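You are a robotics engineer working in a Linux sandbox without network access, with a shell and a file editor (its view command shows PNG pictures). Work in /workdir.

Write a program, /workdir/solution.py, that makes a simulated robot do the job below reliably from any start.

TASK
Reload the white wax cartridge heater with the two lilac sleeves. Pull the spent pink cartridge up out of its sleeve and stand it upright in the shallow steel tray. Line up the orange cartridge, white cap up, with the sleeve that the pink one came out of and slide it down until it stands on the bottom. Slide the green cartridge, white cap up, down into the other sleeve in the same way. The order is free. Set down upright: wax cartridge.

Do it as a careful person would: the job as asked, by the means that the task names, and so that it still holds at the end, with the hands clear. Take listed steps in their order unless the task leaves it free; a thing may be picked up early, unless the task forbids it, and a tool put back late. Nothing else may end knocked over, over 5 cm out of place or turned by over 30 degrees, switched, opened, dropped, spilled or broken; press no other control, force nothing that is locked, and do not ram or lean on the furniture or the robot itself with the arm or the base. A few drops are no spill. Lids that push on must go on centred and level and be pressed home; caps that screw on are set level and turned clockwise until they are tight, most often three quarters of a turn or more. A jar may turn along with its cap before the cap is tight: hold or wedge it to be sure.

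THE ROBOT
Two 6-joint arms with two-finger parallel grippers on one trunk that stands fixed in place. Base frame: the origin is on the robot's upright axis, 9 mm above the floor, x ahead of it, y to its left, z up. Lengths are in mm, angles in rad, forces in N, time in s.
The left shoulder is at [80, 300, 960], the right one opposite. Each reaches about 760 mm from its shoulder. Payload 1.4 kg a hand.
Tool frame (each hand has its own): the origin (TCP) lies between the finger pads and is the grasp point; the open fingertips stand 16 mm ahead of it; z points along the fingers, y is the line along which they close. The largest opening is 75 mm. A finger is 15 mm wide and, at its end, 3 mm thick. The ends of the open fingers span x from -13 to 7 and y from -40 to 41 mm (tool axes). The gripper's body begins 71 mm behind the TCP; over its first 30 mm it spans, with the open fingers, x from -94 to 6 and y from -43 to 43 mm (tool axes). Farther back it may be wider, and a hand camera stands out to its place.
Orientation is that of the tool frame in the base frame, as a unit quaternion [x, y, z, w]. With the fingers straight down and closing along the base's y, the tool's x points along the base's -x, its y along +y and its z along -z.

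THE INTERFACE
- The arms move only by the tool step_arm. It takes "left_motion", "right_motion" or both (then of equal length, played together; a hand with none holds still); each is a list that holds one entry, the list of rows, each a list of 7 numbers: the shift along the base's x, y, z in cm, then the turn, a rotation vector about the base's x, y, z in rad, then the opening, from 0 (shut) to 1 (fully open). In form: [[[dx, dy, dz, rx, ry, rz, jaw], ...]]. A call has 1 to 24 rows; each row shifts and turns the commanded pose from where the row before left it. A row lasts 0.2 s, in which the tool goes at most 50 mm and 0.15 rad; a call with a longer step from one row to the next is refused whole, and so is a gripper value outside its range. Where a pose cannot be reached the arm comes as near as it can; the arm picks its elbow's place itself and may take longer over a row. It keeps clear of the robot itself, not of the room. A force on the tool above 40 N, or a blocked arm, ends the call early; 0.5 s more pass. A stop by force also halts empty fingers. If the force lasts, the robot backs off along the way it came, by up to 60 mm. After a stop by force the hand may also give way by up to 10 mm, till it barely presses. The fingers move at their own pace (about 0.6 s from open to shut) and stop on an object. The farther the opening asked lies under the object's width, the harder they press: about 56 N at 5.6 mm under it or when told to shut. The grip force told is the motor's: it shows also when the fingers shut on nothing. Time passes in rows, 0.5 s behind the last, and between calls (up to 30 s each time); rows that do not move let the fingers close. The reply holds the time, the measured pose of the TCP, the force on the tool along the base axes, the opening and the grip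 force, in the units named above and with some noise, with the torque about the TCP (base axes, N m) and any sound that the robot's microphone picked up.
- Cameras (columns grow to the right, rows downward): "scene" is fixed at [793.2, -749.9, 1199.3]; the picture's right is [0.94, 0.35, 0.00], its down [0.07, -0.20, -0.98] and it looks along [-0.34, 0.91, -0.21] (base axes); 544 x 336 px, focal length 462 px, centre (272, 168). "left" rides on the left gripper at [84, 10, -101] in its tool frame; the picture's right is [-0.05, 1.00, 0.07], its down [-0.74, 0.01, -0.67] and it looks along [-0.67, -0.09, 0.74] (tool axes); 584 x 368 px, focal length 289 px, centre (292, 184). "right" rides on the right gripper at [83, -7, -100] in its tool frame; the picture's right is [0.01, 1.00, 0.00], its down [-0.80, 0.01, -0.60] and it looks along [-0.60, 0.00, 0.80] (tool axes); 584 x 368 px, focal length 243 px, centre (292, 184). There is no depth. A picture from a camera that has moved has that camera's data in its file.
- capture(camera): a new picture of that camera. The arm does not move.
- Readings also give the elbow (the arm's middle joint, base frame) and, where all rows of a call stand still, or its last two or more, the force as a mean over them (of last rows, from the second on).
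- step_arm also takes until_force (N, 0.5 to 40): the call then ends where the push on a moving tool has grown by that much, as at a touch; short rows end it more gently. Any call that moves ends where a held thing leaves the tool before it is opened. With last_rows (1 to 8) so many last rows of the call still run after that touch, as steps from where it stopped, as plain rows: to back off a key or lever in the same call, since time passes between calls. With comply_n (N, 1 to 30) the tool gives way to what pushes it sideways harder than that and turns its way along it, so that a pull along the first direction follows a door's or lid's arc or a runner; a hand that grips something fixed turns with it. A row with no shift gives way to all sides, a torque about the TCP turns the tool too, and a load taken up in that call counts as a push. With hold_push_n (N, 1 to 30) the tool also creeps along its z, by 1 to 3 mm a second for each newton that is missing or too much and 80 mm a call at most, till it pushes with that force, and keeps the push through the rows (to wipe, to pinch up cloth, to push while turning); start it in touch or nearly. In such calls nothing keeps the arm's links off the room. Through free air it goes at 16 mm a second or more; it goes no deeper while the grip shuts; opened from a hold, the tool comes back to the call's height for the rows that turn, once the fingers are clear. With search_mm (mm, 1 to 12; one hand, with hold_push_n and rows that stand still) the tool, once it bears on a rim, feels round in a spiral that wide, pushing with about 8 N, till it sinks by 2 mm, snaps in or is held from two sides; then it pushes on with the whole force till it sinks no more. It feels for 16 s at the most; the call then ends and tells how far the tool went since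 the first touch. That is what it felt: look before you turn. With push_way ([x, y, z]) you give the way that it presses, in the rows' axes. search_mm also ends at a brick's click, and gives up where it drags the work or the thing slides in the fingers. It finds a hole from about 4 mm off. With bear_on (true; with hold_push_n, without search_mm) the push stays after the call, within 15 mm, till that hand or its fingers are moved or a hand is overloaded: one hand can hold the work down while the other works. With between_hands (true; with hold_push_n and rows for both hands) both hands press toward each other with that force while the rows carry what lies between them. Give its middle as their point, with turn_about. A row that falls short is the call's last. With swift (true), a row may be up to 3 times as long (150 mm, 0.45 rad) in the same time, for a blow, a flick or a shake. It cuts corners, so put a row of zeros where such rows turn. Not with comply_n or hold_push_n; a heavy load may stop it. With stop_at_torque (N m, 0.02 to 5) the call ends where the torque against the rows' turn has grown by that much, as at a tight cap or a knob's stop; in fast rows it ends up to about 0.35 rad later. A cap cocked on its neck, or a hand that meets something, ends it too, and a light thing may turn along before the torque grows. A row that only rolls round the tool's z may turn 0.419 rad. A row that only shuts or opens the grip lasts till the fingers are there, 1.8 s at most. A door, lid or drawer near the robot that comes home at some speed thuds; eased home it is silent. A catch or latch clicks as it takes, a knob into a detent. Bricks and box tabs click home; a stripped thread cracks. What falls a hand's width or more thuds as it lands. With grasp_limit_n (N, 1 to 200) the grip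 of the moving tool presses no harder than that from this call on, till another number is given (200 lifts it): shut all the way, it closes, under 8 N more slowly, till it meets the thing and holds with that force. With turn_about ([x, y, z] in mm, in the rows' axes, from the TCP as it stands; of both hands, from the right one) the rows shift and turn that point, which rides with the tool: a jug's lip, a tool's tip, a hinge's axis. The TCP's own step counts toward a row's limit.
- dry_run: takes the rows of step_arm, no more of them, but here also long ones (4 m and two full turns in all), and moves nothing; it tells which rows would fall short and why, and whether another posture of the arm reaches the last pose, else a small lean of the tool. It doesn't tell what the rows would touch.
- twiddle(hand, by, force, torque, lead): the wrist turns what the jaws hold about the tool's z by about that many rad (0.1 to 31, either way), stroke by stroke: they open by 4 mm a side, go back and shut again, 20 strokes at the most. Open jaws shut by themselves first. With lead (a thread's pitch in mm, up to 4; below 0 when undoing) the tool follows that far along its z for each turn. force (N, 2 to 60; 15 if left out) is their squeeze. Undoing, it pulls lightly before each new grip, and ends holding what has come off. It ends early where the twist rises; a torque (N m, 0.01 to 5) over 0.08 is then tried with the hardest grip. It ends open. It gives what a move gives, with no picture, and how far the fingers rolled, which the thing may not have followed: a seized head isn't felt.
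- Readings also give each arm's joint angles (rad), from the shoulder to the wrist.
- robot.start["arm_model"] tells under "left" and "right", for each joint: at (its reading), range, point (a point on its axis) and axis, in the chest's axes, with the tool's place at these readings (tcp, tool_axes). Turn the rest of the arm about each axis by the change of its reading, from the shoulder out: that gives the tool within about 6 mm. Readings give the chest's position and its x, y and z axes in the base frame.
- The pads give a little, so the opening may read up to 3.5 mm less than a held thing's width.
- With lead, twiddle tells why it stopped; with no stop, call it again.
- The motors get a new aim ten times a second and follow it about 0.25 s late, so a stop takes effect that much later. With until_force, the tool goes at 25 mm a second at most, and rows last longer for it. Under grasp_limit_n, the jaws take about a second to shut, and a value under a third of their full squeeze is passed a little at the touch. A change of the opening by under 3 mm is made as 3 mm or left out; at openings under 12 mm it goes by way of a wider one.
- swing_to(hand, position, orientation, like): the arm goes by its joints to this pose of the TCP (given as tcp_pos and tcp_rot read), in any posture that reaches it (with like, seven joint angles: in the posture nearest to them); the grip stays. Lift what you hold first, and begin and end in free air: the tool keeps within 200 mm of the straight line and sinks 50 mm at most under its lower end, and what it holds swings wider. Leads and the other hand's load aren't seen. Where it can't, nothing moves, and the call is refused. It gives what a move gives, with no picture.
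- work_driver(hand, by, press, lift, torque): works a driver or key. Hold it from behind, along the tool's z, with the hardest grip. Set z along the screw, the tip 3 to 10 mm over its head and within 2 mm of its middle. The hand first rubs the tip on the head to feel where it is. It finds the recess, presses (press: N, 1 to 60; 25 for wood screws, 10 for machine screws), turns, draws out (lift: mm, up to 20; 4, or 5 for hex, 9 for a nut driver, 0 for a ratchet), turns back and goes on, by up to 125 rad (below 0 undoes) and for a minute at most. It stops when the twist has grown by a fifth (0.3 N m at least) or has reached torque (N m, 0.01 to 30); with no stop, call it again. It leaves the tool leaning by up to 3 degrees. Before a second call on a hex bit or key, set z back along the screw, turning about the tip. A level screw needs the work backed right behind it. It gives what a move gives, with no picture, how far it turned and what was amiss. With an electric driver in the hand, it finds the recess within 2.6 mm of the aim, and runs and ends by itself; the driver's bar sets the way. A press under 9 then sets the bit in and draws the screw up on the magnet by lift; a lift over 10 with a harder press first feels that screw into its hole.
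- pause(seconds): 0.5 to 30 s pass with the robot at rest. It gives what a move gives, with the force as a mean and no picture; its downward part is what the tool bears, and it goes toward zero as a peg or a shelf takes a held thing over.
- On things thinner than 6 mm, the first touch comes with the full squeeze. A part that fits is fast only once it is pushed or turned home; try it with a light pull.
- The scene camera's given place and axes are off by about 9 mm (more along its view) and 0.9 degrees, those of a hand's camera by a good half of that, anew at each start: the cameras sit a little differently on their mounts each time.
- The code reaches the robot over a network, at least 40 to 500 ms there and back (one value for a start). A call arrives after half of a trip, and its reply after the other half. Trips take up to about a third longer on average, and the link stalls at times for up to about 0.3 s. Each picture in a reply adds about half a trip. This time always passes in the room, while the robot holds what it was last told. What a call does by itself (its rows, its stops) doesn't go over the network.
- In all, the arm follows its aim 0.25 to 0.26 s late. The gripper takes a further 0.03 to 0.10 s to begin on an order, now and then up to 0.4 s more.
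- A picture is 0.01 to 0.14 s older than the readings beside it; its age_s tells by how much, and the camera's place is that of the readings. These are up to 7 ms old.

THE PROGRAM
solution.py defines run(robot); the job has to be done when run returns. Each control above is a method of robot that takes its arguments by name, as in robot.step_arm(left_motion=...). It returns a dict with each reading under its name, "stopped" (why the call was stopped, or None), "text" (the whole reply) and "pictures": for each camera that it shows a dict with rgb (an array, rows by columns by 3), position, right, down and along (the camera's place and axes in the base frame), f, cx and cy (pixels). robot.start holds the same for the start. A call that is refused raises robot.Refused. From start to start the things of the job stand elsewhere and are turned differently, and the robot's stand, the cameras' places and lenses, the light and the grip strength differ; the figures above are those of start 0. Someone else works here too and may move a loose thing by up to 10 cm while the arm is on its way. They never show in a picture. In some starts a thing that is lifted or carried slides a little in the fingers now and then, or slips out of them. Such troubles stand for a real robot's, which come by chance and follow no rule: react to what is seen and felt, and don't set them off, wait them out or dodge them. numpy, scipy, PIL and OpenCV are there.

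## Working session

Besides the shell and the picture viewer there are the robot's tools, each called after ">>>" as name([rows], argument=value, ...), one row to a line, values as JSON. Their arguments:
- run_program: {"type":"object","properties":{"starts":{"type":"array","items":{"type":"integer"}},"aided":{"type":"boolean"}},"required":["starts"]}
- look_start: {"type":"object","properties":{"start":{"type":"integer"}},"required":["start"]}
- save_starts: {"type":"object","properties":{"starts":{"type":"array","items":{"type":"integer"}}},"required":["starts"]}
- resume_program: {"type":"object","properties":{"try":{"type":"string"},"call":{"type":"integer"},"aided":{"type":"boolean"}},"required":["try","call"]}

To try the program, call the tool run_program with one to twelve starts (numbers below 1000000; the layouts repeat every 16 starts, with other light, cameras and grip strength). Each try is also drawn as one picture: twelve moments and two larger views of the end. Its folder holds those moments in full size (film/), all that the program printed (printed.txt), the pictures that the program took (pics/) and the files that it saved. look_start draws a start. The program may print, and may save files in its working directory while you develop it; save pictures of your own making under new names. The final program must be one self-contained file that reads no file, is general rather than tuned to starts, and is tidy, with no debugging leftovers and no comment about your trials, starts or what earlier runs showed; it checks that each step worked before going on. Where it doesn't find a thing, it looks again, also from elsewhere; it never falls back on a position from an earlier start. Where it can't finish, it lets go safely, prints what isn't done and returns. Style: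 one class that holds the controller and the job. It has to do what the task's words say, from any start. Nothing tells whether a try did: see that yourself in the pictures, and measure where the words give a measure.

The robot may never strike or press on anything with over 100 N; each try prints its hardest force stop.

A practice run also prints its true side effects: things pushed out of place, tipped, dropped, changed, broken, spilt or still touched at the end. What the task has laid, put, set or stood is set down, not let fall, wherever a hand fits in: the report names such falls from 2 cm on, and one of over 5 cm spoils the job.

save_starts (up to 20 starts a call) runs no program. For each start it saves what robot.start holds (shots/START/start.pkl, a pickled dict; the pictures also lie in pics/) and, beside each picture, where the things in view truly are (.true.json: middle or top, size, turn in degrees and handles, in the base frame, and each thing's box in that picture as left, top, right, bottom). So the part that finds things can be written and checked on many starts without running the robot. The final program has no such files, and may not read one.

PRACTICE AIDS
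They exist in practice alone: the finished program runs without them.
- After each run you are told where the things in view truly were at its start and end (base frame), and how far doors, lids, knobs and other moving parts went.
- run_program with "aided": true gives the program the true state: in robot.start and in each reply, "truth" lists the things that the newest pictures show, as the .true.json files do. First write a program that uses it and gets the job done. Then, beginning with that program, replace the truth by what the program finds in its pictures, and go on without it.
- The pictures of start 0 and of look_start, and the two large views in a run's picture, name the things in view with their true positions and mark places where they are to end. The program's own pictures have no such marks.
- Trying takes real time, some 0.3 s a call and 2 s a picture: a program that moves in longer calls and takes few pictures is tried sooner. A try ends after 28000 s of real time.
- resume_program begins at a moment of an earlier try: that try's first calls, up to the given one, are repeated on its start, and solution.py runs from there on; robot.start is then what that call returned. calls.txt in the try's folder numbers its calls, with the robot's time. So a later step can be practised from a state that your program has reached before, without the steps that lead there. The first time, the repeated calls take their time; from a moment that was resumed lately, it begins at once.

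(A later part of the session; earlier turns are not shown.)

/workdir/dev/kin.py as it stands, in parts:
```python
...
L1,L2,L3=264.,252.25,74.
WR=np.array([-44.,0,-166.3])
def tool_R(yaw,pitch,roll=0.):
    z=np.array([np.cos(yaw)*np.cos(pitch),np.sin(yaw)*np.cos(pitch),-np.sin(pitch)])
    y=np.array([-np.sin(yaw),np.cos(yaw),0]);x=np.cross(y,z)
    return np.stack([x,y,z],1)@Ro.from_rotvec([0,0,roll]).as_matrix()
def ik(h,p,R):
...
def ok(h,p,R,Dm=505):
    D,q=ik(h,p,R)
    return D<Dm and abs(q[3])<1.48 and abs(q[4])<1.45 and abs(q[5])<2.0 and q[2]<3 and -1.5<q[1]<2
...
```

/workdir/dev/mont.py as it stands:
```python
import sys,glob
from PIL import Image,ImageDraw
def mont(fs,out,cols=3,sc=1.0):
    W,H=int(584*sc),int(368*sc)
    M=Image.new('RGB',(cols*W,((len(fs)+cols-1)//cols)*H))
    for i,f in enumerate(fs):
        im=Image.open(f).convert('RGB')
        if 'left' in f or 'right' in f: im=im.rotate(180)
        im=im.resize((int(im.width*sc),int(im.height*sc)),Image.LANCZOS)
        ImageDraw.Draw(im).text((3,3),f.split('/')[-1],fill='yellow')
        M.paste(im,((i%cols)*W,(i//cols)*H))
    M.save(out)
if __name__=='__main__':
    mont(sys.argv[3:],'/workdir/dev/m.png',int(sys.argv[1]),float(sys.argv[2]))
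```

View /workdir/dev/m.png

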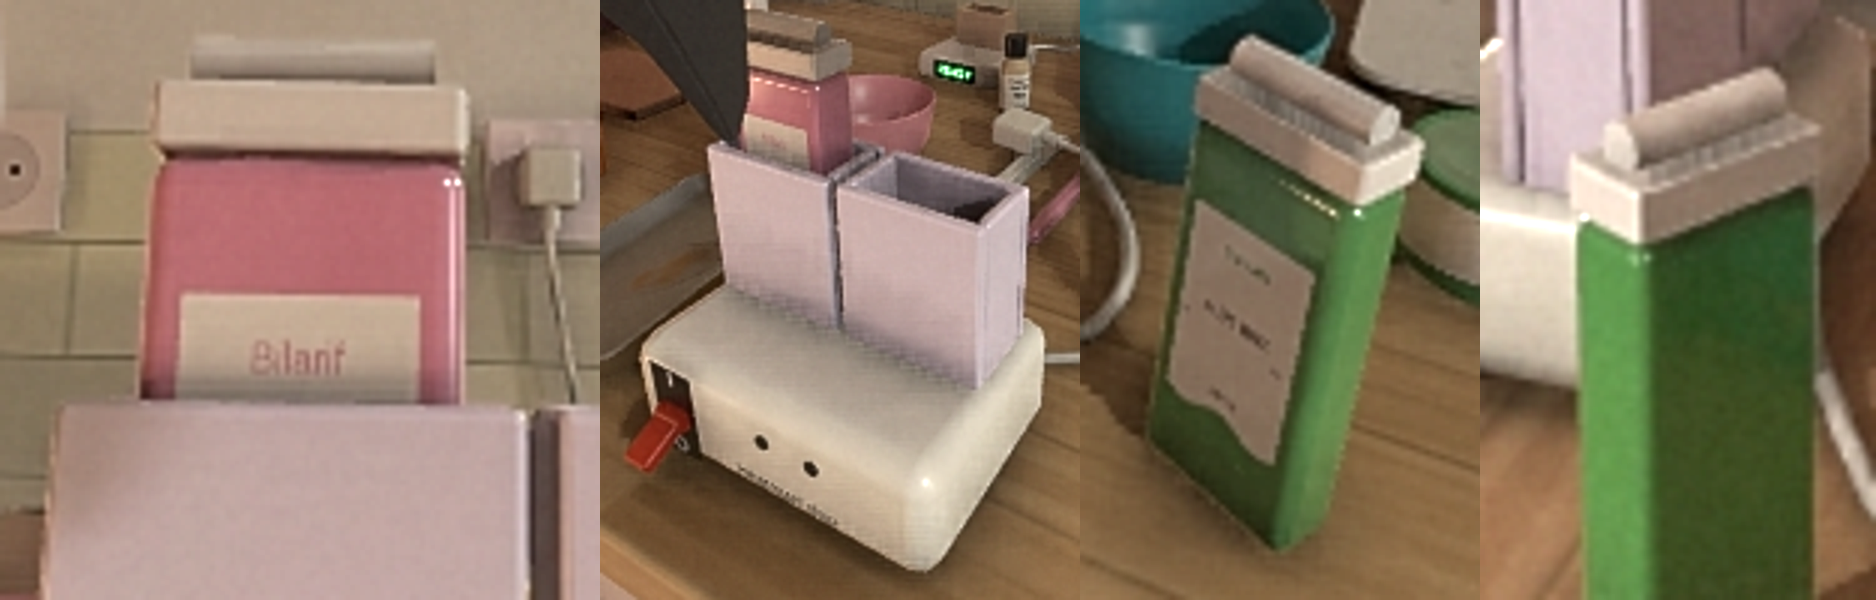

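```bash
cd /workdir; cat >> dev/kin.py <<'E'
K=np.array([0,0,1.])
def fk(h,q,full=False):
    a,q2,q4,q5,q6,q7=q
    e=np.array([np.cos(a),np.sin(a),0]);n=np.cross(K,e)
    dr=lambda t:e*np.cos(t)+K*np.sin(t)
    eu=np.pi/2-q2;ev=eu+.2402-q4;ew=ev-.2402-q5
    B=np.array([60,300 if h=='left' else -300,960.]);S=B+20*e;E=S+L1*dr(eu);J=E+L2*dr(ev);d=dr(ew);W=J+L3*d
    z=np.cos(q6)*d+np.sin(q6)*n;x0=np.cross(n,d);x=np.cos(q7)*x0+np.sin(q7)*np.cross(z,x0)
    R=np.stack([x,np.cross(z,x),z],1)
    if full:return W-R@WR,R,np.array([B,S,E,J,W,W]),np.array([K,n,n,n,-x0,z])
    return W-R@WR,R
E
cat > dev/collect.py <<'E'
import numpy as np, pickle, os, sys, json
sys.path.insert(0,'/workdir/dev')
from kin import *
def run(robot):
    st=robot.start; log=[]
    s=int(os.getcwd().split('start')[-1])%16
    T={}
    for c in ['scene','left','right']:
        for t in json.load(open(f'/workdir/shots/{s}/pics/000_{c}.true.json'))['things']:
            if 'centre' in t:T[t['name']]=t
    cmd={h:[np.array(st[h+'_tcp_pos']),Ro.from_quat(st[h+'_tcp_rot']).as_matrix()] for h in ['left','right']}
    def go(goals,jaw=1.,tag=''):
        n=1;D={}
        for h,(p,R) in goals.items():
            if not ok(h,np.array(p),R,512): print('unreach',h,p);continue
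            dp=np.array(p)-cmd[h][0];dr=Ro.from_matrix(R@cmd[h][1].T).as_rotvec();D[h]=(dp,dr)
            n=max(n,int(np.ceil(max(np.linalg.norm(dp)/30,np.linalg.norm(dr)/.1))))
            cmd[h]=[np.array(p,float),R]
        if not D:return []
        r=robot.step_arm(**{h+'_motion':[[[*map(float,dp/10/n),*map(float,dr/n),jaw]]*n+[[0]*6+[jaw]]] for h,(dp,dr) in D.items()})
        if r['stopped']:print(r['stopped'])
        r['cmd']={h:list(v) for h,v in cmd.items()};r['tag']=tag;log.append(r);return list(D)
    def cap(*cs):
        for c in cs:
            r=robot.capture(camera=c);r['tag']='pic';log.append(r)
    d=np.radians
    go({'left':([300,300,1050],tool_R(0,d(80))),'right':([300,-300,1050],tool_R(0,d(80)))})
    cap(*go({'left':([380,260,1100],tool_R(d(-10),d(70))),'right':([380,-260,1100],tool_R(d(10),d(70)))}),'scene')
    cap(*go({'left':([400,130,1090],tool_R(d(-5),d(65))),'right':([400,-130,1090],tool_R(d(5),d(65)))}))
    # cartridges
    plan={}
    for n,h in [('honey','left'),('aloe','right')]:
        c=T[n+' wax cartridge'];p=np.array(c['centre'])+[0,0,40]
        y=min([(c['yaw']+90*k+180)%360-180 for k in range(4)],key=lambda y:abs(y-(15 if h=='right' else 0)))
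        plan[h]=(p,d(y))
    for back,up,pit in [(150,110,55),(110,60,45),(90,20,30),(70,15,12),(20,5,15),(100,120,40)]:
        cap(*go({h:(p-back*np.array([np.cos(y),np.sin(y),0])+[0,0,up],tool_R(y,d(pit))) for h,(p,y) in plan.items()}))
    c=T['rose wax cartridge'];p=np.array(c['centre'])+[0,0,40];y=d(c['yaw']+90);f=np.array([np.cos(y),np.sin(y),0])
    go({'left':([400,260,1100],tool_R(d(-10),d(60))),'right':([400,-200,1100],tool_R(d(10),d(55)))})
    for (back,up,pit),L in zip([(120,60,45),(90,20,30),(70,10,15),(15,5,15),(120,30,20)],
        [(p+[-80,200,70],tool_R(d(-50),d(55))),(p+[-20,190,60],tool_R(d(-80),d(45))),(p+[-60,170,20],tool_R(d(-60),d(35))),(p+[-10,200,30],tool_R(d(-75),d(25),d(-60))),(p+[-100,200,70],tool_R(d(-50),d(40),d(70)))]):
        cap(*go({'right':(p-back*f+[0,0,up],tool_R(y,d(pit))),'left':L}))
    cap('scene')
    go({'left':([500,200,1120],tool_R(0,d(10))),'right':([540,-130,1130],tool_R(0,d(10)))})
    rng=np.random.default_rng(s)
    base={h:list(v) for h,v in cmd.items()}
    for i in range(30):
        go({h:(base[h][0]+rng.normal(0,6,3),Ro.from_rotvec(rng.normal(0,.02,3)).as_matrix()@base[h][1]) for h in base},tag='small')
    go({h:cmd[h] for h in base},jaw=.65);cap('right')
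    go({h:cmd[h] for h in base},jaw=.3);cap('left')
    pickle.dump(log,open('log.pkl','wb'))
E
cp dev/collect.py solution.py
```

```text
(no output)
```

>>> run_program(starts=[1,5,12,14], aided=true)

```text
start 1: the program ran to its end; ended at 81 s after 74 calls; force stops 0; side effects: none; picture: runs/004_start1/film.png
truly, at the start (base frame, mm): rose wax cartridge middle [613.0, -25.0, 981.0], turned -88.0 degrees; kidney tray top [634.0, 120.0, 860.0], turned -17.0 degrees; honey wax cartridge middle [558.0, 244.0, 923.0], turned -142.0 degrees; left cartridge sleeve top [613.0, -25.0, 915.0], turned -88.0 degrees; aloe wax cartridge middle [678.0, -265.0, 923.0], turned -63.0 degrees; kidney tray middle [634.0, 120.0, 867.0], turned -17.0 degrees; wax cartridge heater middle [599.0, -62.0, 923.0], turned -88.0 degrees; wax cartridge heater switch middle [533.0, -14.0, 882.0], turned to -0.0 degrees (shut 0.0, open 50.0); water jug middle [646.0, -561.0, 919.0], turned 92.0 degrees; top tool drawer middle [673.0, 121.0, 702.0], slid to 0.0 (shut 0.0, open 336.0); teal mask bowl middle [780.0, -149.0, 889.0], turned -50.0 degrees; ultrasonic skin scrubber middle [815.0, 237.0, 934.0], turned -88.0 degrees; wax cartridge heater cord middle [779.0, -99.0, 870.0]; silicone practice pad middle [810.0, 417.0, 864.0], turned -88.0 degrees; open clay mask pot middle [845.0, -282.0, 877.0], turned -88.0 degrees
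truly, at the end (base frame, mm): rose wax cartridge middle [613.0, -25.0, 981.0], turned -88.0 degrees; kidney tray top [634.0, 120.0, 860.0], turned -17.0 degrees; honey wax cartridge middle [558.0, 244.0, 923.0], turned -142.0 degrees; left cartridge sleeve top [613.0, -25.0, 915.0], turned -88.0 degrees; aloe wax cartridge middle [678.0, -265.0, 923.0], turned -63.0 degrees; wax cartridge heater middle [599.0, -62.0, 923.0], turned -88.0 degrees; kidney tray middle [634.0, 120.0, 867.0], turned -17.0 degrees; teal mask bowl middle [780.0, -149.0, 889.0], turned -50.0 degrees; wax cartridge heater cord middle [779.0, -99.0, 870.0]; ultrasonic skin scrubber middle [815.0, 237.0, 934.0], turned -88.0 degrees; pink mask bowl middle [817.0, 136.0, 887.0], turned -30.0 degrees; mask brush middle [860.0, -57.0, 863.0], turned 2.0 degrees; open clay mask pot middle [845.0, -282.0, 877.0], turned -88.0 degrees; mask spatula middle [859.0, -7.0, 863.0], turned 2.0 degrees; wax cartridge heater plug middle [879.0, 7.0, 878.0], turned 3.0 degrees
truly, parts that move: wax cartridge heater switch turns from 0 (shut) to 50 (open) degrees: -0 at the start, -0 to -0 on the way, -0 at the end; top tool drawer slides from 0 (shut) to 336 (open) mm: 0 at the start, 0 to 0 on the way, 0 at the end; ultrasonic skin scrubber power button slides from 0 (shut) to 4 (open) mm: -0 at the start, -0 to -0 on the way, -0 at the end
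unreach left [ 439.79838696  151.6507787  1073.        ]
unreach left [ 533.  175. 1091.]
unreach left [ 593.  165. 1081.]
unreach left [ 603.  175. 1051.]

start 5: the program ran to its end; ended at 85 s after 73 calls; force stops 0; side effects: none; picture: runs/004_start5/film.png
truly, at the start (base frame, mm): rose wax cartridge middle [615.0, -109.0, 985.0], turned -84.0 degrees; kidney tray top [627.0, 29.0, 863.0], turned -12.0 degrees; honey wax cartridge middle [555.0, 220.0, 927.0], turned 64.0 degrees; left cartridge sleeve top [615.0, -109.0, 918.0], turned -84.0 degrees; aloe wax cartridge middle [699.0, -254.0, 927.0], turned 31.0 degrees; wax cartridge heater switch middle [535.0, -104.0, 885.0], turned to -0.0 degrees (shut 0.0, open 50.0); wax cartridge heater middle [604.0, -146.0, 926.0], turned -84.0 degrees; kidney tray middle [627.0, 29.0, 870.0], turned -12.0 degrees; silicone practice pad middle [782.0, 345.0, 867.0], turned -84.0 degrees; wax cartridge heater cord middle [779.0, -178.0, 880.0]; top tool drawer middle [666.0, 41.0, 705.0], slid to 0.0 (shut 0.0, open 336.0); ultrasonic skin scrubber middle [799.0, 166.0, 937.0], turned -84.0 degrees; honey wax tin middle [776.0, 526.0, 904.0], turned -84.0 degrees; teal mask bowl middle [832.0, -228.0, 893.0], turned 34.0 degrees
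truly, at the end (base frame, mm): rose wax cartridge middle [615.0, -109.0, 985.0], turned -84.0 degrees; kidney tray top [627.0, 29.0, 863.0], turned -12.0 degrees; honey wax cartridge middle [555.0, 220.0, 927.0], turned 64.0 degrees; left cartridge sleeve top [615.0, -109.0, 918.0], turned -84.0 degrees; aloe wax cartridge middle [699.0, -254.0, 927.0], turned 31.0 degrees; wax cartridge heater middle [604.0, -147.0, 926.0], turned -84.0 degrees; kidney tray middle [627.0, 29.0, 870.0], turned -12.0 degrees; wax cartridge heater cord middle [779.0, -178.0, 880.0]; ultrasonic skin scrubber middle [799.0, 166.0, 937.0], turned -84.0 degrees; teal mask bowl middle [832.0, -228.0, 893.0], turned 34.0 degrees; mask spatula middle [860.0, -74.0, 866.0], turned 6.0 degrees; pink mask bowl middle [810.0, 55.0, 890.0], turned 41.0 degrees; silicone practice pad middle [782.0, 345.0, 867.0], turned -84.0 degrees; wax cartridge heater plug middle [878.0, -58.0, 881.0], turned 7.0 degrees; brow tint bottle middle [920.0, -22.0, 894.0], turned -84.0 degrees
truly, parts that move: wax cartridge heater switch turns from 0 (shut) to 50 (open) degrees: -0 at the start, -0 to -0 on the way, -0 at the end; top tool drawer slides from 0 (shut) to 336 (open) mm: 0 at the start, 0 to 0 on the way, 0 at the end; ultrasonic skin scrubber power button slides from 0 (shut) to 4 (open) mm: -0 at the start, -0 to -0 on the way, -0 at the end
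unreach right [ 570.42490489 -331.25571124 1077.        ]
unreach right [ 613.28326993 -305.50380749 1087.        ]
unreach left [ 535.   91. 1095.]
unreach left [ 595.   81. 1085.]
unreach left [ 605.   91. 1055.]

start 12: the program ran to its end; ended at 78 s after 70 calls; force stops 0; side effects: none; picture: runs/004_start12/film.png
truly, at the start (base frame, mm): rose wax cartridge middle [620.0, 28.0, 994.0], turned -85.0 degrees; kidney tray top [629.0, 182.0, 872.0], turned -4.0 degrees; honey wax cartridge middle [707.0, 285.0, 936.0], turned -131.0 degrees; aloe wax cartridge middle [558.0, -295.0, 936.0], turned 94.0 degrees; right cartridge sleeve top [627.0, -44.0, 927.0], turned -85.0 degrees; kidney tray middle [629.0, 182.0, 879.0], turned -4.0 degrees; wax cartridge heater switch middle [540.0, 34.0, 895.0], turned to -0.0 degrees (shut 0.0, open 50.0); water jug middle [683.0, -505.0, 932.0], turned 95.0 degrees; top tool drawer middle [673.0, 177.0, 714.0], slid to 0.0 (shut 0.0, open 336.0); wax cartridge heater middle [608.0, -9.0, 935.0], turned -85.0 degrees; ultrasonic skin scrubber middle [807.0, 301.0, 947.0], turned -85.0 degrees; silicone practice pad middle [792.0, 480.0, 876.0], turned -85.0 degrees
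truly, at the end (base frame, mm): rose wax cartridge middle [620.0, 28.0, 994.0], turned -85.0 degrees; kidney tray top [629.0, 182.0, 872.0], turned -4.0 degrees; honey wax cartridge middle [707.0, 285.0, 936.0], turned -131.0 degrees; aloe wax cartridge middle [558.0, -295.0, 936.0], turned 94.0 degrees; right cartridge sleeve top [627.0, -44.0, 927.0], turned -85.0 degrees; wax cartridge heater middle [608.0, -9.0, 935.0], turned -85.0 degrees; kidney tray middle [629.0, 182.0, 879.0], turned -4.0 degrees; wax cartridge heater cord middle [784.0, -47.0, 883.0]; teal mask bowl middle [837.0, -98.0, 902.0], turned -34.0 degrees; ultrasonic skin scrubber middle [807.0, 301.0, 947.0], turned -85.0 degrees; open clay mask pot middle [867.0, -216.0, 889.0], turned -85.0 degrees; pink mask bowl middle [839.0, 187.0, 899.0], turned 19.0 degrees; water jug middle [683.0, -505.0, 932.0], turned 95.0 degrees; mask spatula middle [865.0, 60.0, 875.0], turned 5.0 degrees; mask brush middle [885.0, 3.0, 876.0], turned 12.0 degrees; wax bead cup middle [877.0, -325.0, 912.0], turned 5.0 degrees
truly, parts that move: wax cartridge heater switch turns from 0 (shut) to 50 (open) degrees: -0 at the start, -0 to -0 on the way, -0 at the end; top tool drawer slides from 0 (shut) to 336 (open) mm: 0 at the start, 0 to 0 on the way, 0 at the end; ultrasonic skin scrubber power button slides from 0 (shut) to 4 (open) mm: -0 at the start, -0 to -0 on the way, -0 at the end
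unreach left [ 593.79356297  383.40885435 1086.        ]
unreach left [ 623.98194618  357.16649319 1036.        ]
unreach left [ 631.52904198  350.6059029  1096.        ]
unreach right [ 500.45663623   17.54131087 1094.        ]
unreach left [ 540.  228. 1104.]
unreach left [ 600.  218. 1094.]
unreach left [ 610.  228. 1064.]

start 14: the program ran to its end; ended at 76 s after 73 calls; force stops 0; side effects: none; picture: runs/004_start14/film.png
truly, at the start (base frame, mm): rose wax cartridge middle [593.0, -75.0, 985.0], turned -92.0 degrees; kidney tray top [635.0, 56.0, 863.0], turned -15.0 degrees; honey wax cartridge middle [731.0, 214.0, 927.0], turned -105.0 degrees; left cartridge sleeve top [593.0, -75.0, 918.0], turned -92.0 degrees; aloe wax cartridge middle [591.0, -269.0, 927.0], turned 98.0 degrees; right cartridge sleeve top [590.0, -147.0, 918.0], turned -92.0 degrees; wax cartridge heater middle [576.0, -110.0, 926.0], turned -92.0 degrees; wax cartridge heater switch middle [514.0, -58.0, 885.0], turned to -0.0 degrees (shut 0.0, open 50.0); kidney tray middle [635.0, 56.0, 870.0], turned -15.0 degrees; water jug middle [582.0, -612.0, 922.0], turned 88.0 degrees; wax cartridge heater cord middle [745.0, -168.0, 879.0]; teal mask bowl middle [784.0, -227.0, 893.0], turned -40.0 degrees; top tool drawer middle [665.0, 66.0, 705.0], slid to 0.0 (shut 0.0, open 336.0); silicone practice pad middle [825.0, 350.0, 867.0], turned -92.0 degrees; ultrasonic skin scrubber middle [815.0, 170.0, 937.0], turned -92.0 degrees
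truly, at the end (base frame, mm): rose wax cartridge middle [593.0, -75.0, 985.0], turned -92.0 degrees; kidney tray top [635.0, 56.0, 863.0], turned -15.0 degrees; honey wax cartridge middle [731.0, 214.0, 927.0], turned -105.0 degrees; left cartridge sleeve top [593.0, -75.0, 918.0], turned -92.0 degrees; aloe wax cartridge middle [591.0, -269.0, 927.0], turned 98.0 degrees; right cartridge sleeve top [590.0, -147.0, 918.0], turned -92.0 degrees; wax cartridge heater middle [576.0, -110.0, 926.0], turned -92.0 degrees; wax cartridge heater cord middle [745.0, -168.0, 879.0]; kidney tray middle [635.0, 56.0, 870.0], turned -15.0 degrees; teal mask bowl middle [784.0, -227.0, 893.0], turned -40.0 degrees; ultrasonic skin scrubber power button middle [803.0, 170.0, 952.0], slid to -0.0 (shut 0.0, open 4.0); mask spatula middle [821.0, -70.0, 866.0], turned -13.0 degrees; ultrasonic skin scrubber middle [815.0, 170.0, 937.0], turned -92.0 degrees; wax cartridge heater plug middle [860.0, -64.0, 881.0], turned -2.0 degrees; pink mask bowl middle [818.0, 45.0, 890.0], turned -52.0 degrees; mask brush middle [852.0, -145.0, 866.0], turned -24.0 degrees
truly, parts that move: wax cartridge heater switch turns from 0 (shut) to 50 (open) degrees: -0 at the start, -0 to -0 on the way, -0 at the end; top tool drawer slides from 0 (shut) to 336 (open) mm: 0 at the start, 0 to 0 on the way, 0 at the end; ultrasonic skin scrubber power button slides from 0 (shut) to 4 (open) mm: -0 at the start, -0 to -0 on the way, -0 at the end
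unreach left [ 586.11112606  252.82285677 1077.        ]
unreach left [ 634.40741737  239.88190451 1087.        ]
unreach left [ 513.  125. 1095.]
unreach left [ 573.  115. 1085.]
unreach left [ 583.  125. 1055.]
```

```bash
cd /workdir; python3 dev/mont.py 4 0.8 $(ls runs/004_start14/pics/*.png | grep -v scene | tail -n +3 | head -20)
```

```text
(no output)
```

View /workdir/dev/m.png

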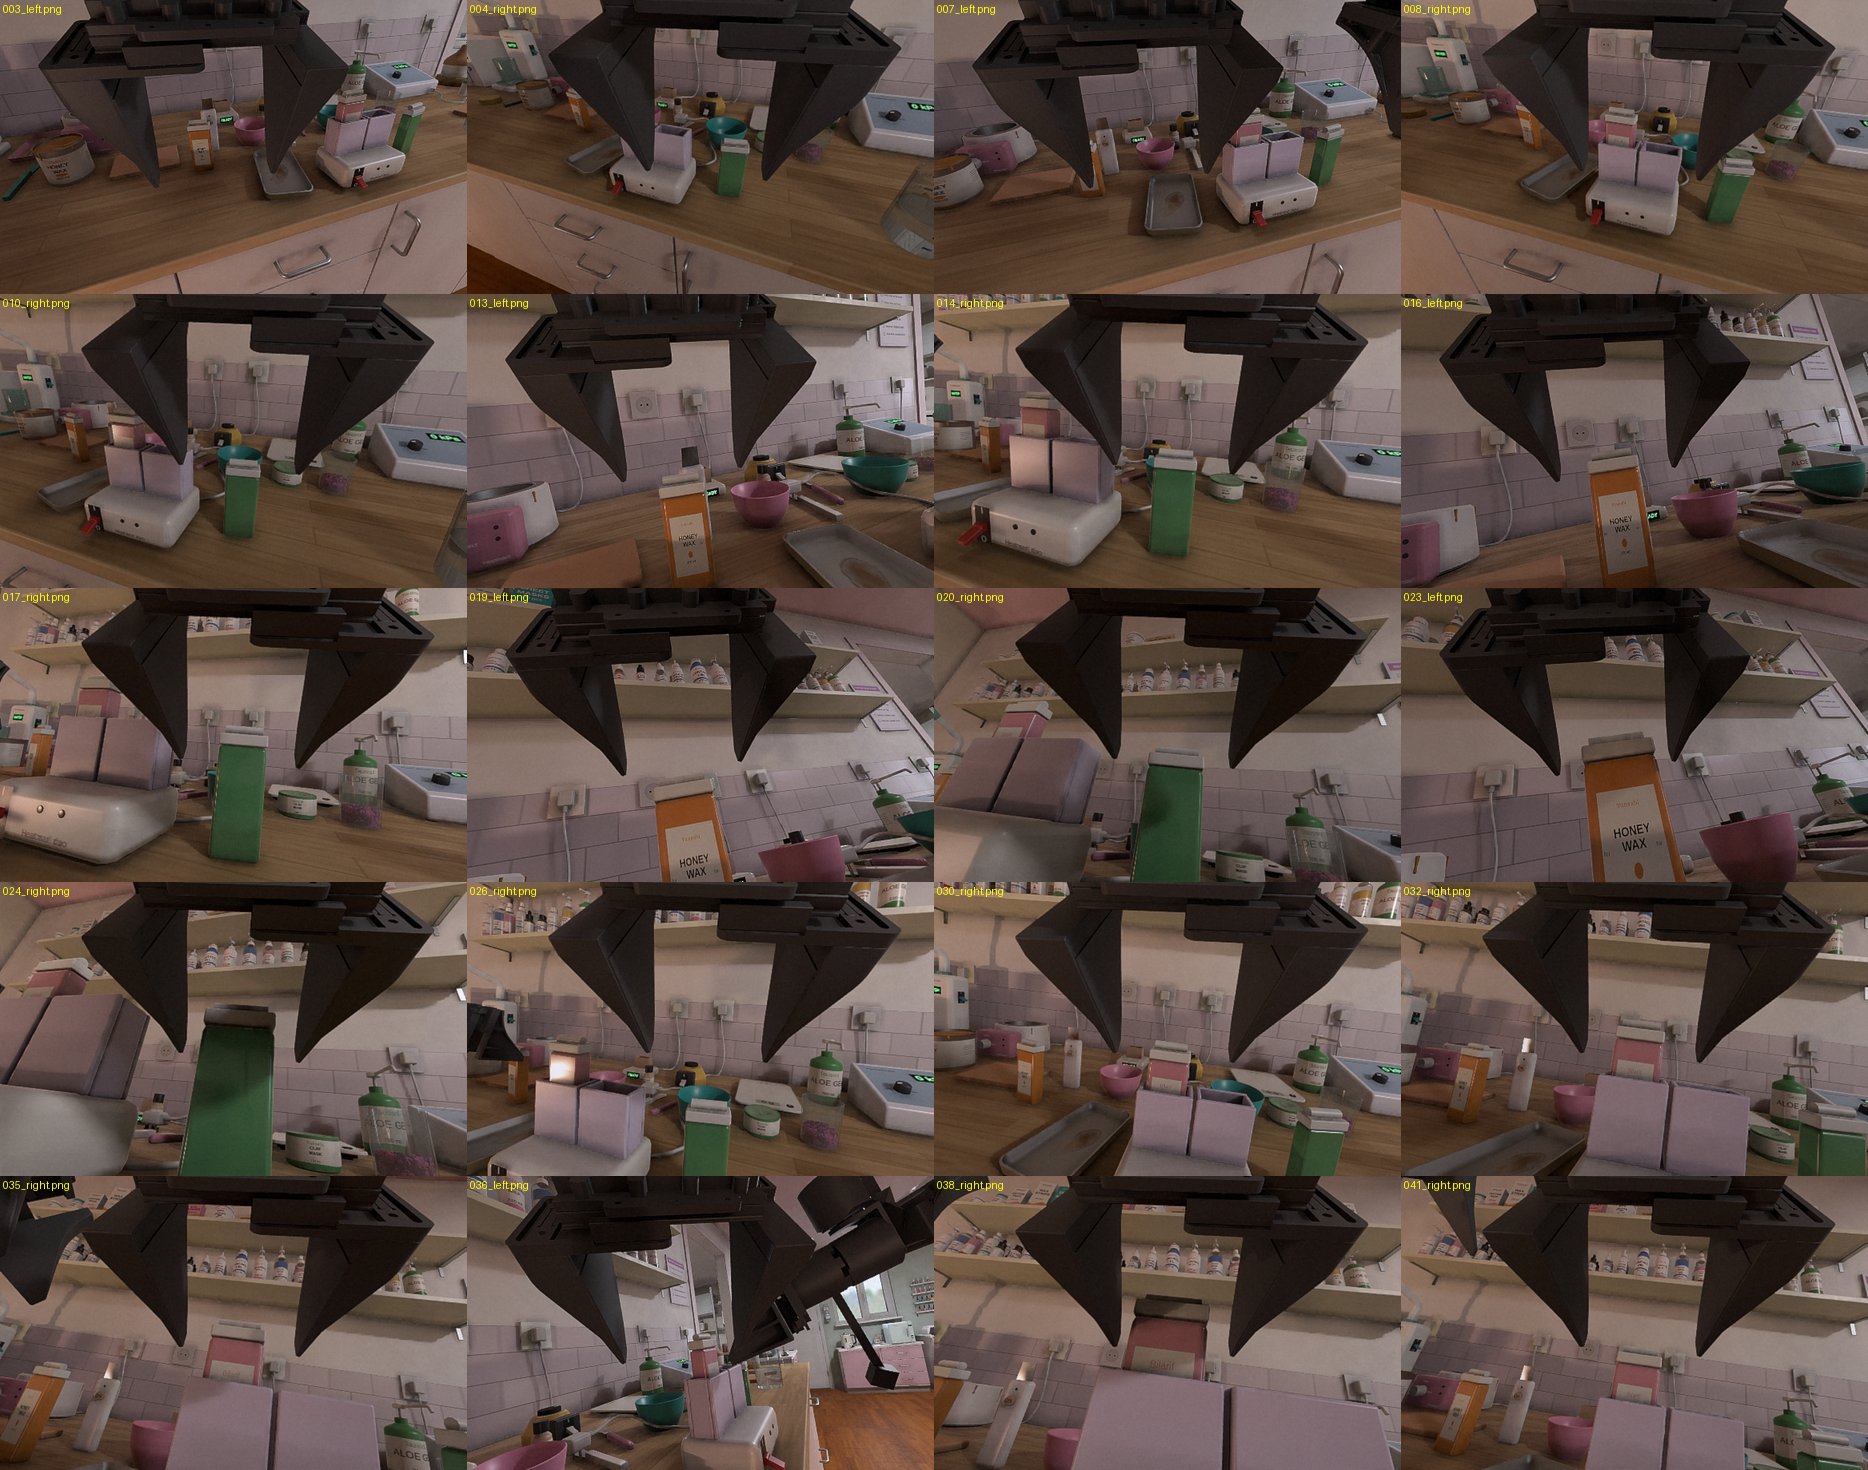

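```bash
cd /workdir; cat > dev/data.py <<'E'
import pickle,json,glob,numpy as np,cv2
from kin import *
def truth(s):
    T={}
    for c in ['scene','left','right']:
        for t in json.load(open(f'/workdir/shots/{s%16}/pics/000_{c}.true.json'))['things']:
            if 'centre' in t:T[t['name']]=t
    return T
def views(run):
    out=[]
    for i,r in enumerate(pickle.load(open(run+'/log.pkl','rb'))):
        for h,p in r.get('pictures',{}).items():
            R=np.stack([p['right'],p['down'],p['along']],1);U,_,V=np.linalg.svd(R)
            v=dict(h=h,rgb=p['rgb'],R=U@V,p=np.array(p['position']),f=p['f'],c=np.array([p['cx'],p['cy']]),r=r,i=i)
            if h!='scene':
                v['tp']=np.array(r[h+'_tcp_pos']);v['tR']=Ro.from_quat(r[h+'_tcp_rot']).as_matrix();v['open']=r[h+'_opening']
            out.append(v)
    return out
def proj(v,X,R=None,p=None):
    c=(X-(v['p'] if p is None else p))@(v['R'] if R is None else R)
    return c[...,:2]/c[...,2:]*v['f']+v['c']-.5
def gmask(v,grow=0):
    m=np.zeros(v['rgb'].shape[:2],np.uint8)
    if v['h']=='scene':return m
    o=v['open']/2
    parts=[[(x,s*(o+y),z) for x,y,z in [(3,0,16),(3,3,16),(-5,0,16),(6,0,-70),(-90,0,-70),(4,26,-62),(-50,40,-62),(-50,0,-35),(-20,22,-30)]] for s in(1,-1)]
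    parts.append([(x,y,z) for x in(-60,0) for y in(-62,62) for z in(-62,-120)])
    for P in parts:
        u=proj(v,np.array(P,float)@v['tR'].T+v['tp'])
        cv2.fillConvexPoly(m,cv2.convexHull(u.astype(np.int32)),1)
    return cv2.dilate(m,np.ones((2*grow+1,)*2,np.uint8))
def show(ims,cols=3,sc=1.,out='/workdir/dev/m.png'):
    W=max(i.shape[1] for i in ims);H=max(i.shape[0] for i in ims)
    M=np.zeros((H*((len(ims)+cols-1)//cols),W*cols,3),np.uint8)
    for i,im in enumerate(ims):M[i//cols*H:i//cols*H+im.shape[0],i%cols*W:i%cols*W+im.shape[1]]=im
    cv2.imwrite(out,cv2.resize(M,None,fx=sc,fy=sc,interpolation=cv2.INTER_AREA if sc<1 else cv2.INTER_CUBIC)[...,::-1])
lsd=cv2.createLineSegmentDetector()
def manh(v,yaw):
    g=cv2.cvtColor(v['rgb'],cv2.COLOR_RGB2GRAY);g=np.clip(g*(130/np.percentile(g,70)),0,255).astype(np.uint8)
    S=lsd.detect(g)[0].reshape(-1,2,2).astype(float);L=np.linalg.norm(S[:,1]-S[:,0],axis=1)
    m=gmask(v,22);mid=S.mean(1).astype(int).clip(0,[g.shape[1]-1,g.shape[0]-1])
    k=(L>14)&(m[mid[:,1],mid[:,0]]==0);S=S[k];L=L[k]
    ray=np.concatenate([(S-v['c']+.5)/v['f'],np.ones((len(S),2,1))],2)
    N=np.cross(ray[:,0],ray[:,1]);N/=np.linalg.norm(N,axis=1,keepdims=True)
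    A=Ro.from_rotvec([0,0,yaw]).as_matrix();R=v['R']
    for sg in np.radians([5,4,3,2,1.5,1,1,.7,.7,.5,.5]):
        n=N@R.T;e=n@A;j=abs(e).argmin(1);e=e[np.arange(len(e)),j];J=np.cross(n,A.T[j])
        s2=sg**2+(.3/L)**2
        w=L*np.exp(-e*e/2/s2)
        H=J.T@(J*w[:,None]);R=Ro.from_rotvec(-np.linalg.solve(H+np.eye(3),J.T@(w*e))).as_matrix()@R
    return R,np.linalg.eigvalsh(H),S,j,w/L
E
cat > dev/t1.py <<'E'
from data import *
np.set_printoptions(suppress=True,linewidth=200)
ims=[]
for s in [1,14]:
    T=truth(s);a=T['top tool drawer']['axis'];yaw=np.radians(T['wax cartridge heater']['yaw']+90)
    V=views(f'/workdir/runs/004_start{s}')
    for n,v in enumerate(sorted(V,key=lambda v:v['h'])):
        R,ev,S,j,w=manh(v,yaw);e=np.degrees(Ro.from_matrix(R@v['R'].T).as_rotvec())
        if v['h']!='scene':
            print(s,v['h'],v['i'],'base',e.round(1),'tool',(v['tR'].T@e).round(1),ev.round()[0],np.degrees(ik(v['h'],v['tp'],v['tR'])[1]).round())
        else: print(s,'scene',e.round(1),ev.round())
        if n in(2,9,18):
            im=cv2.convertScaleAbs(v['rgb'],alpha=1.6)
            for a,jj,ww in zip(S,j,w):
                if ww>.3:cv2.line(im,tuple(a[0].astype(int)),tuple(a[1].astype(int)),[(255,0,0),(0,255,0),(0,100,255)][jj])
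            cv2.drawContours(im,cv2.findContours(gmask(v),1,1)[0],-1,(255,255,0));ims.append(im[::-1,::-1])
show(ims)
E
cd dev; python3 t1.py
```

```text
Traceback (most recent call last):
  File "/workdir/dev/t1.py", line 6, in <module>
    V=views(f'/workdir/runs/004_start{s}')
  File "/workdir/dev/data.py", line 16, in views
    v['tp']=np.array(r[h+'_tcp_pos']);v['tR']=Ro.from_quat(r[h+'_tcp_rot']).as_matrix();v['open']=r[h+'_opening']
                     ~^^^^^^^^^^^^^^
KeyError: 'left_tcp_pos'
```

View /workdir/dev/m.png

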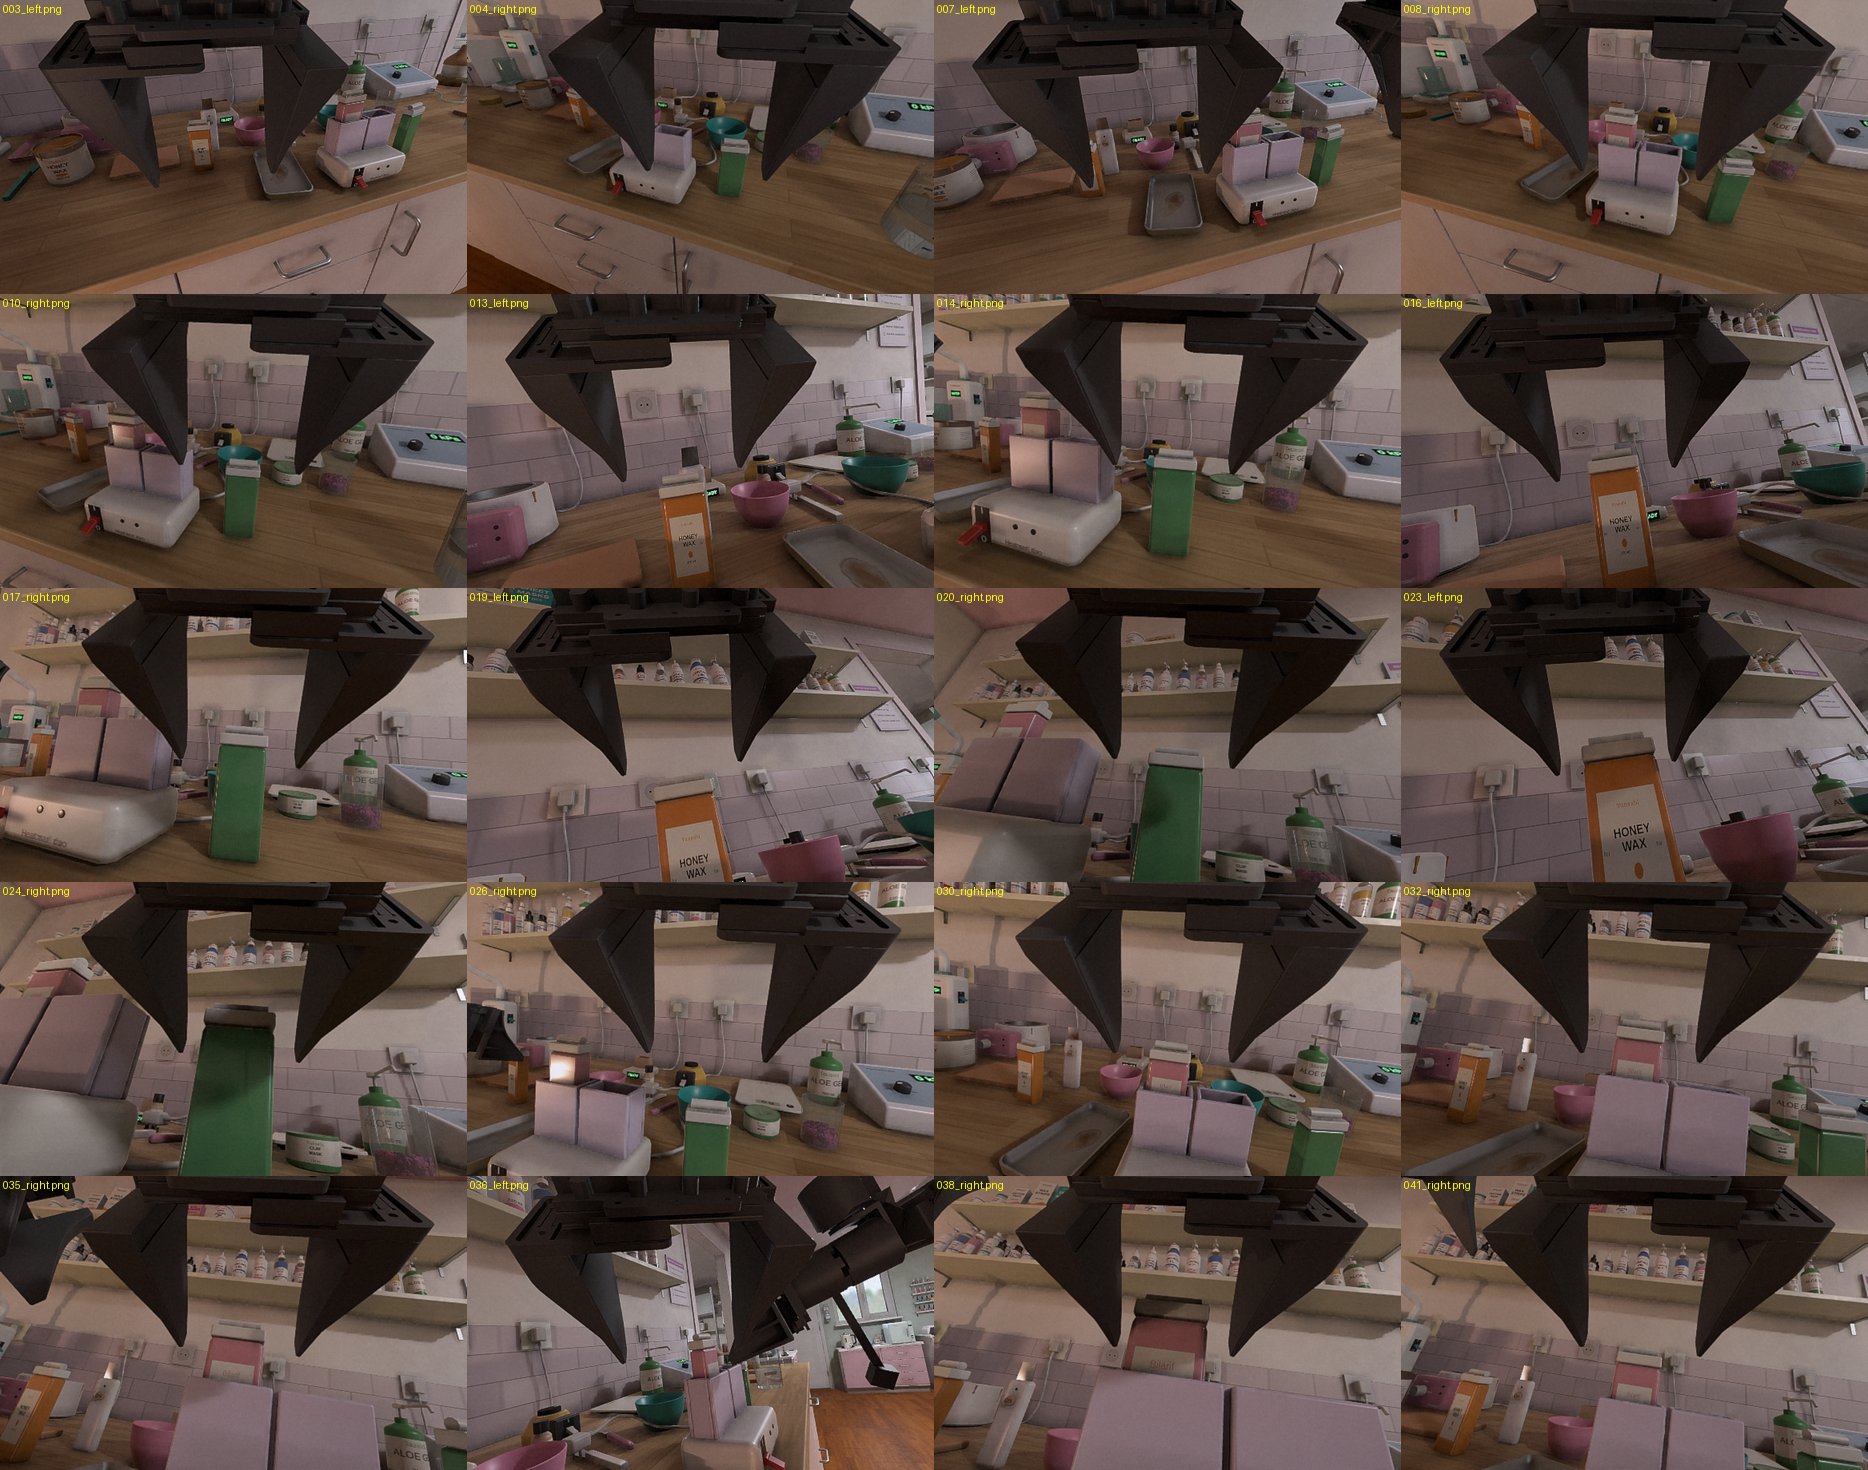

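```bash
cd /workdir/dev; python3 - <<'E'
s=open('data.py').read()
s=s.replace("""        for h,p in r.get('pictures',{}).items():
""","""        pics=r.get('pictures',{})
        if 'left_tcp_pos' in r:last=r
        r=last
        for h,p in pics.items():
""")
open('data.py','w').write(s)
E
python3 t1.py
```

```text
1 left 2 base [-1.3  0.1  0.9] tool [ 0.9 -0.1 -1.3] 211.0 [-7.  9. 67. 85. -1.  2.]
1 left 6 base [-1.6  0.6  0.4] tool [ 1.3  0.4 -1.1] 238.0 [-28.  16.  61.  80.   9. -21.]
1 left 11 base [-2.8  0.5 -0.7] tool [ 1.8  2.1 -0.9] 174.0 [-28.  19.  77.  61.  40. -57.]
1 left 14 base [-2.   0.1 -0.4] tool [ 1.1  1.3 -1.1] 75.0 [-29.  17.  98.  33.  53. -51.]
1 left 17 base [-1.8 -0.  -0.3] tool [ 0.6  1.1 -1.3] 96.0 [-31.  15. 116. -10.  66. -29.]
1 left 20 base [-1.5 -0.1 -1.6] tool [ 1.9  0.8 -0.8] 116.0 [-24.  19. 112. -13.  58. -26.]
1 left 23 base [-1.9  0.3  0.3] tool [ 0.6  1.4 -1.2] 92.0 [-28.  21.  64.  69.  45. -55.]
1 left 32 base [-1.   0.7  0.1] tool [ 0.6 -0.5 -1. ] 418.0 [ -7.  28.  67.  44. -40.  37.]
1 left 37 base [-1.   0.4  0.2] tool [-0.3 -0.6 -0.8] 357.0 [-10.   8.  86.  44. -30.  98.]
1 left 73 base [-0.9  0.3 -1.4] tool [ 1.6  0.3 -0.6] 196.0 [-19. -10. 116.  -4.  18.  -5.]
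1 right 3 base [ 2.7  2.3 -3.6] tool [-1.6  1.9  4.4] 329.0 [ 7.  8. 68. 84.  1. -3.]
1 right 7 base [ 1.7  2.3 -3.2] tool [-0.4  2.1  3.8] 229.0 [28. 17. 59. 81. -9. 21.]
1 right 9 base [ 4.   2.3 -2.8] tool [-2.1  0.3  4.9] 346.0 [ -8.  37.  37.  76.  19. -30.]
1 right 12 base [ 4.3  2.8 -2.1] tool [-2.2  0.5  5.1] 224.0 [ -7.  30.  65.  46.  23. -26.]
1 right 15 base [ 4.3  3.1 -1.1] tool [-1.8  0.8  5.1] 126.0 [ -8.  25.  92.  10.  30. -20.]
1 right 18 base [4.3 3.7 0.3] tool [-1.4  1.3  5.3] 211.0 [ -9.  24. 108. -28.  35.  -9.]
1 right 21 base [4.  3.7 0.2] tool [-1.5  1.5  5.1] 240.0 [ -5.  33.  94. -20.  31.  -9.]
1 right 24 base [ 4.1  3.  -1.5] tool [-2.   0.8  4.9] 196.0 [ -7.  30.  51.  53.  26. -23.]
1 right 27 base [ 1.9  2.5 -1.6] tool [-0.3  2.4  2.6] 209.0 [ 37.  32.  47.  61. -23.  26.]
1 right 29 base [ 1.8  2.  -0.4] tool [-0.6  1.9  1.8] 188.0 [ 38.  23.  80.  23. -30.  20.]
1 right 31 base [1.8 2.  0.6] tool [-1.1  1.9  1.6] 200.0 [ 39.  21.  98. -10. -35.  11.]
1 right 34 base [1.6 1.8 1.3] tool [-1.7  1.8  1.3] 173.0 [ 35.  30.  85.  -9. -32.  10.]
1 right 36 base [1.7 0.9 0.2] tool [-0.8  0.9  1.5] 210.0 [ 42.  14.  98.   3. -37.  16.]
1 right 71 base [2.5 2.3 0.6] tool [-1.1  2.3  2.3] 314.0 [ 27.   5.  98.  -2. -27.   5.]
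1 scene [ 0.1  0.9 -0.7] [ 392.  838. 2378.]
1 scene [-0.1  0.9 -0.7] [ 349. 1007. 2795.]
14 left 2 base [ 1.2 -0.1 -1.4] tool [-0.6  0.1  1.8] 291.0 [-7.  8. 68. 84. -1.  2.]
14 left 6 base [ 1.8  0.1 -1.4] tool [-1.1  0.3  2. ] 172.0 [-28.  17.  60.  80.   9. -21.]
14 left 11 base [ 1.9  0.4 -0.6] tool [-0.8  0.9  1.7] 197.0 [-4. 39. 49. 47. -7.  7.]
14 left 14 base [ 2.2  0.3 -0.2] tool [-0.8  0.9  1.9] 160.0 [-4. 31. 82.  8. -9.  6.]
14 left 17 base [2.2 0.5 0.4] tool [-0.8  1.   1.9] 327.0 [ -4.  31.  98. -27. -11.   3.]
14 left 20 base [2.2 0.5 0.6] tool [-1.   1.1  1.8] 314.0 [ -5.  42.  80. -17. -10.   3.]
14 left 31 base [ 1.5 -0.9  0. ] tool [-0.9  0.8  1.2] 473.0 [-14.  23.  74.  37. -35.  30.]
14 left 36 base [ 1.3 -0.9 -0.6] tool [0.2 0.7 1.6] 572.0 [-19.   6.  88.  41. -24.  91.]
14 left 72 base [2.6 0.2 0.7] tool [-1.2  0.2  2.4] 301.0 [-21. -10. 116.  -3.  21.  -3.]
14 right 3 base [-0.4  2.4  1.7] tool [-0.6  2.5 -1.6] 352.0 [ 7.  8. 67. 85.  1. -3.]
14 right 7 base [-1.7  2.3  1.8] tool [ 0.6  2.4 -2.3] 380.0 [28. 17. 60. 80. -9. 21.]
14 right 9 base [-0.2  2.2  1.7] tool [-1.1  2.2 -1.4] 359.0 [ 0.  5. 82. 59.  4. -6.]
14 right 12 base [-0.5  2.7  1.2] tool [-0.7  2.8 -0.9] 280.0 [  1.   3. 100.  33.   5.  -6.]
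14 right 15 base [-0.9  3.   1.5] tool [-1.   3.1 -1.2] 253.0 [  0.   0. 123.  -2.   6.  -4.]
14 right 18 base [-1.1  2.6  1.1] tool [-1.   2.7 -0.9] 240.0 [  0.   2. 137. -37.   8.  -2.]
14 right 21 base [-1.   2.5  1. ] tool [-0.8  2.7 -0.9] 221.0 [  1.  13. 125. -33.   7.  -2.]
14 right 23 base [-0.5  2.8  1.6] tool [-1.2  2.9 -1.1] 244.0 [ 1.  2. 91. 37.  6. -5.]
14 right 26 base [-2.8  2.4  1.9] tool [ 0.7  2.3 -3.4] 230.0 [ 35.  21.  63.  57. -25.  28.]
14 right 28 base [-3.3  2.8  1.6] tool [ 0.3  2.7 -3.8] 169.0 [ 36.  14.  91.  21. -32.  21.]
14 right 30 base [-3.7  2.   1.3] tool [-0.2  1.9 -4. ] 160.0 [ 36.  13. 108. -11. -36.  12.]
14 right 33 base [-3.6  2.7  1.5] tool [-0.5  2.6 -3.9] 195.0 [ 32.  21.  97. -12. -32.  10.]
14 right 35 base [-3.9  2.2  1.3] tool [ 0.1  2.1 -4.1] 212.0 [ 40.   6. 107.   3. -39.  17.]
14 right 70 base [-3.3  2.4  1.2] tool [-0.6  2.4 -3.5] 308.0 [ 29.   6.  97.  -0. -28.   5.]
14 scene [-0.3  0.5 -0.6] [ 286.  729. 1384.]
14 scene [-0.3  0.5 -0.6] [ 349.  756. 1564.]
```

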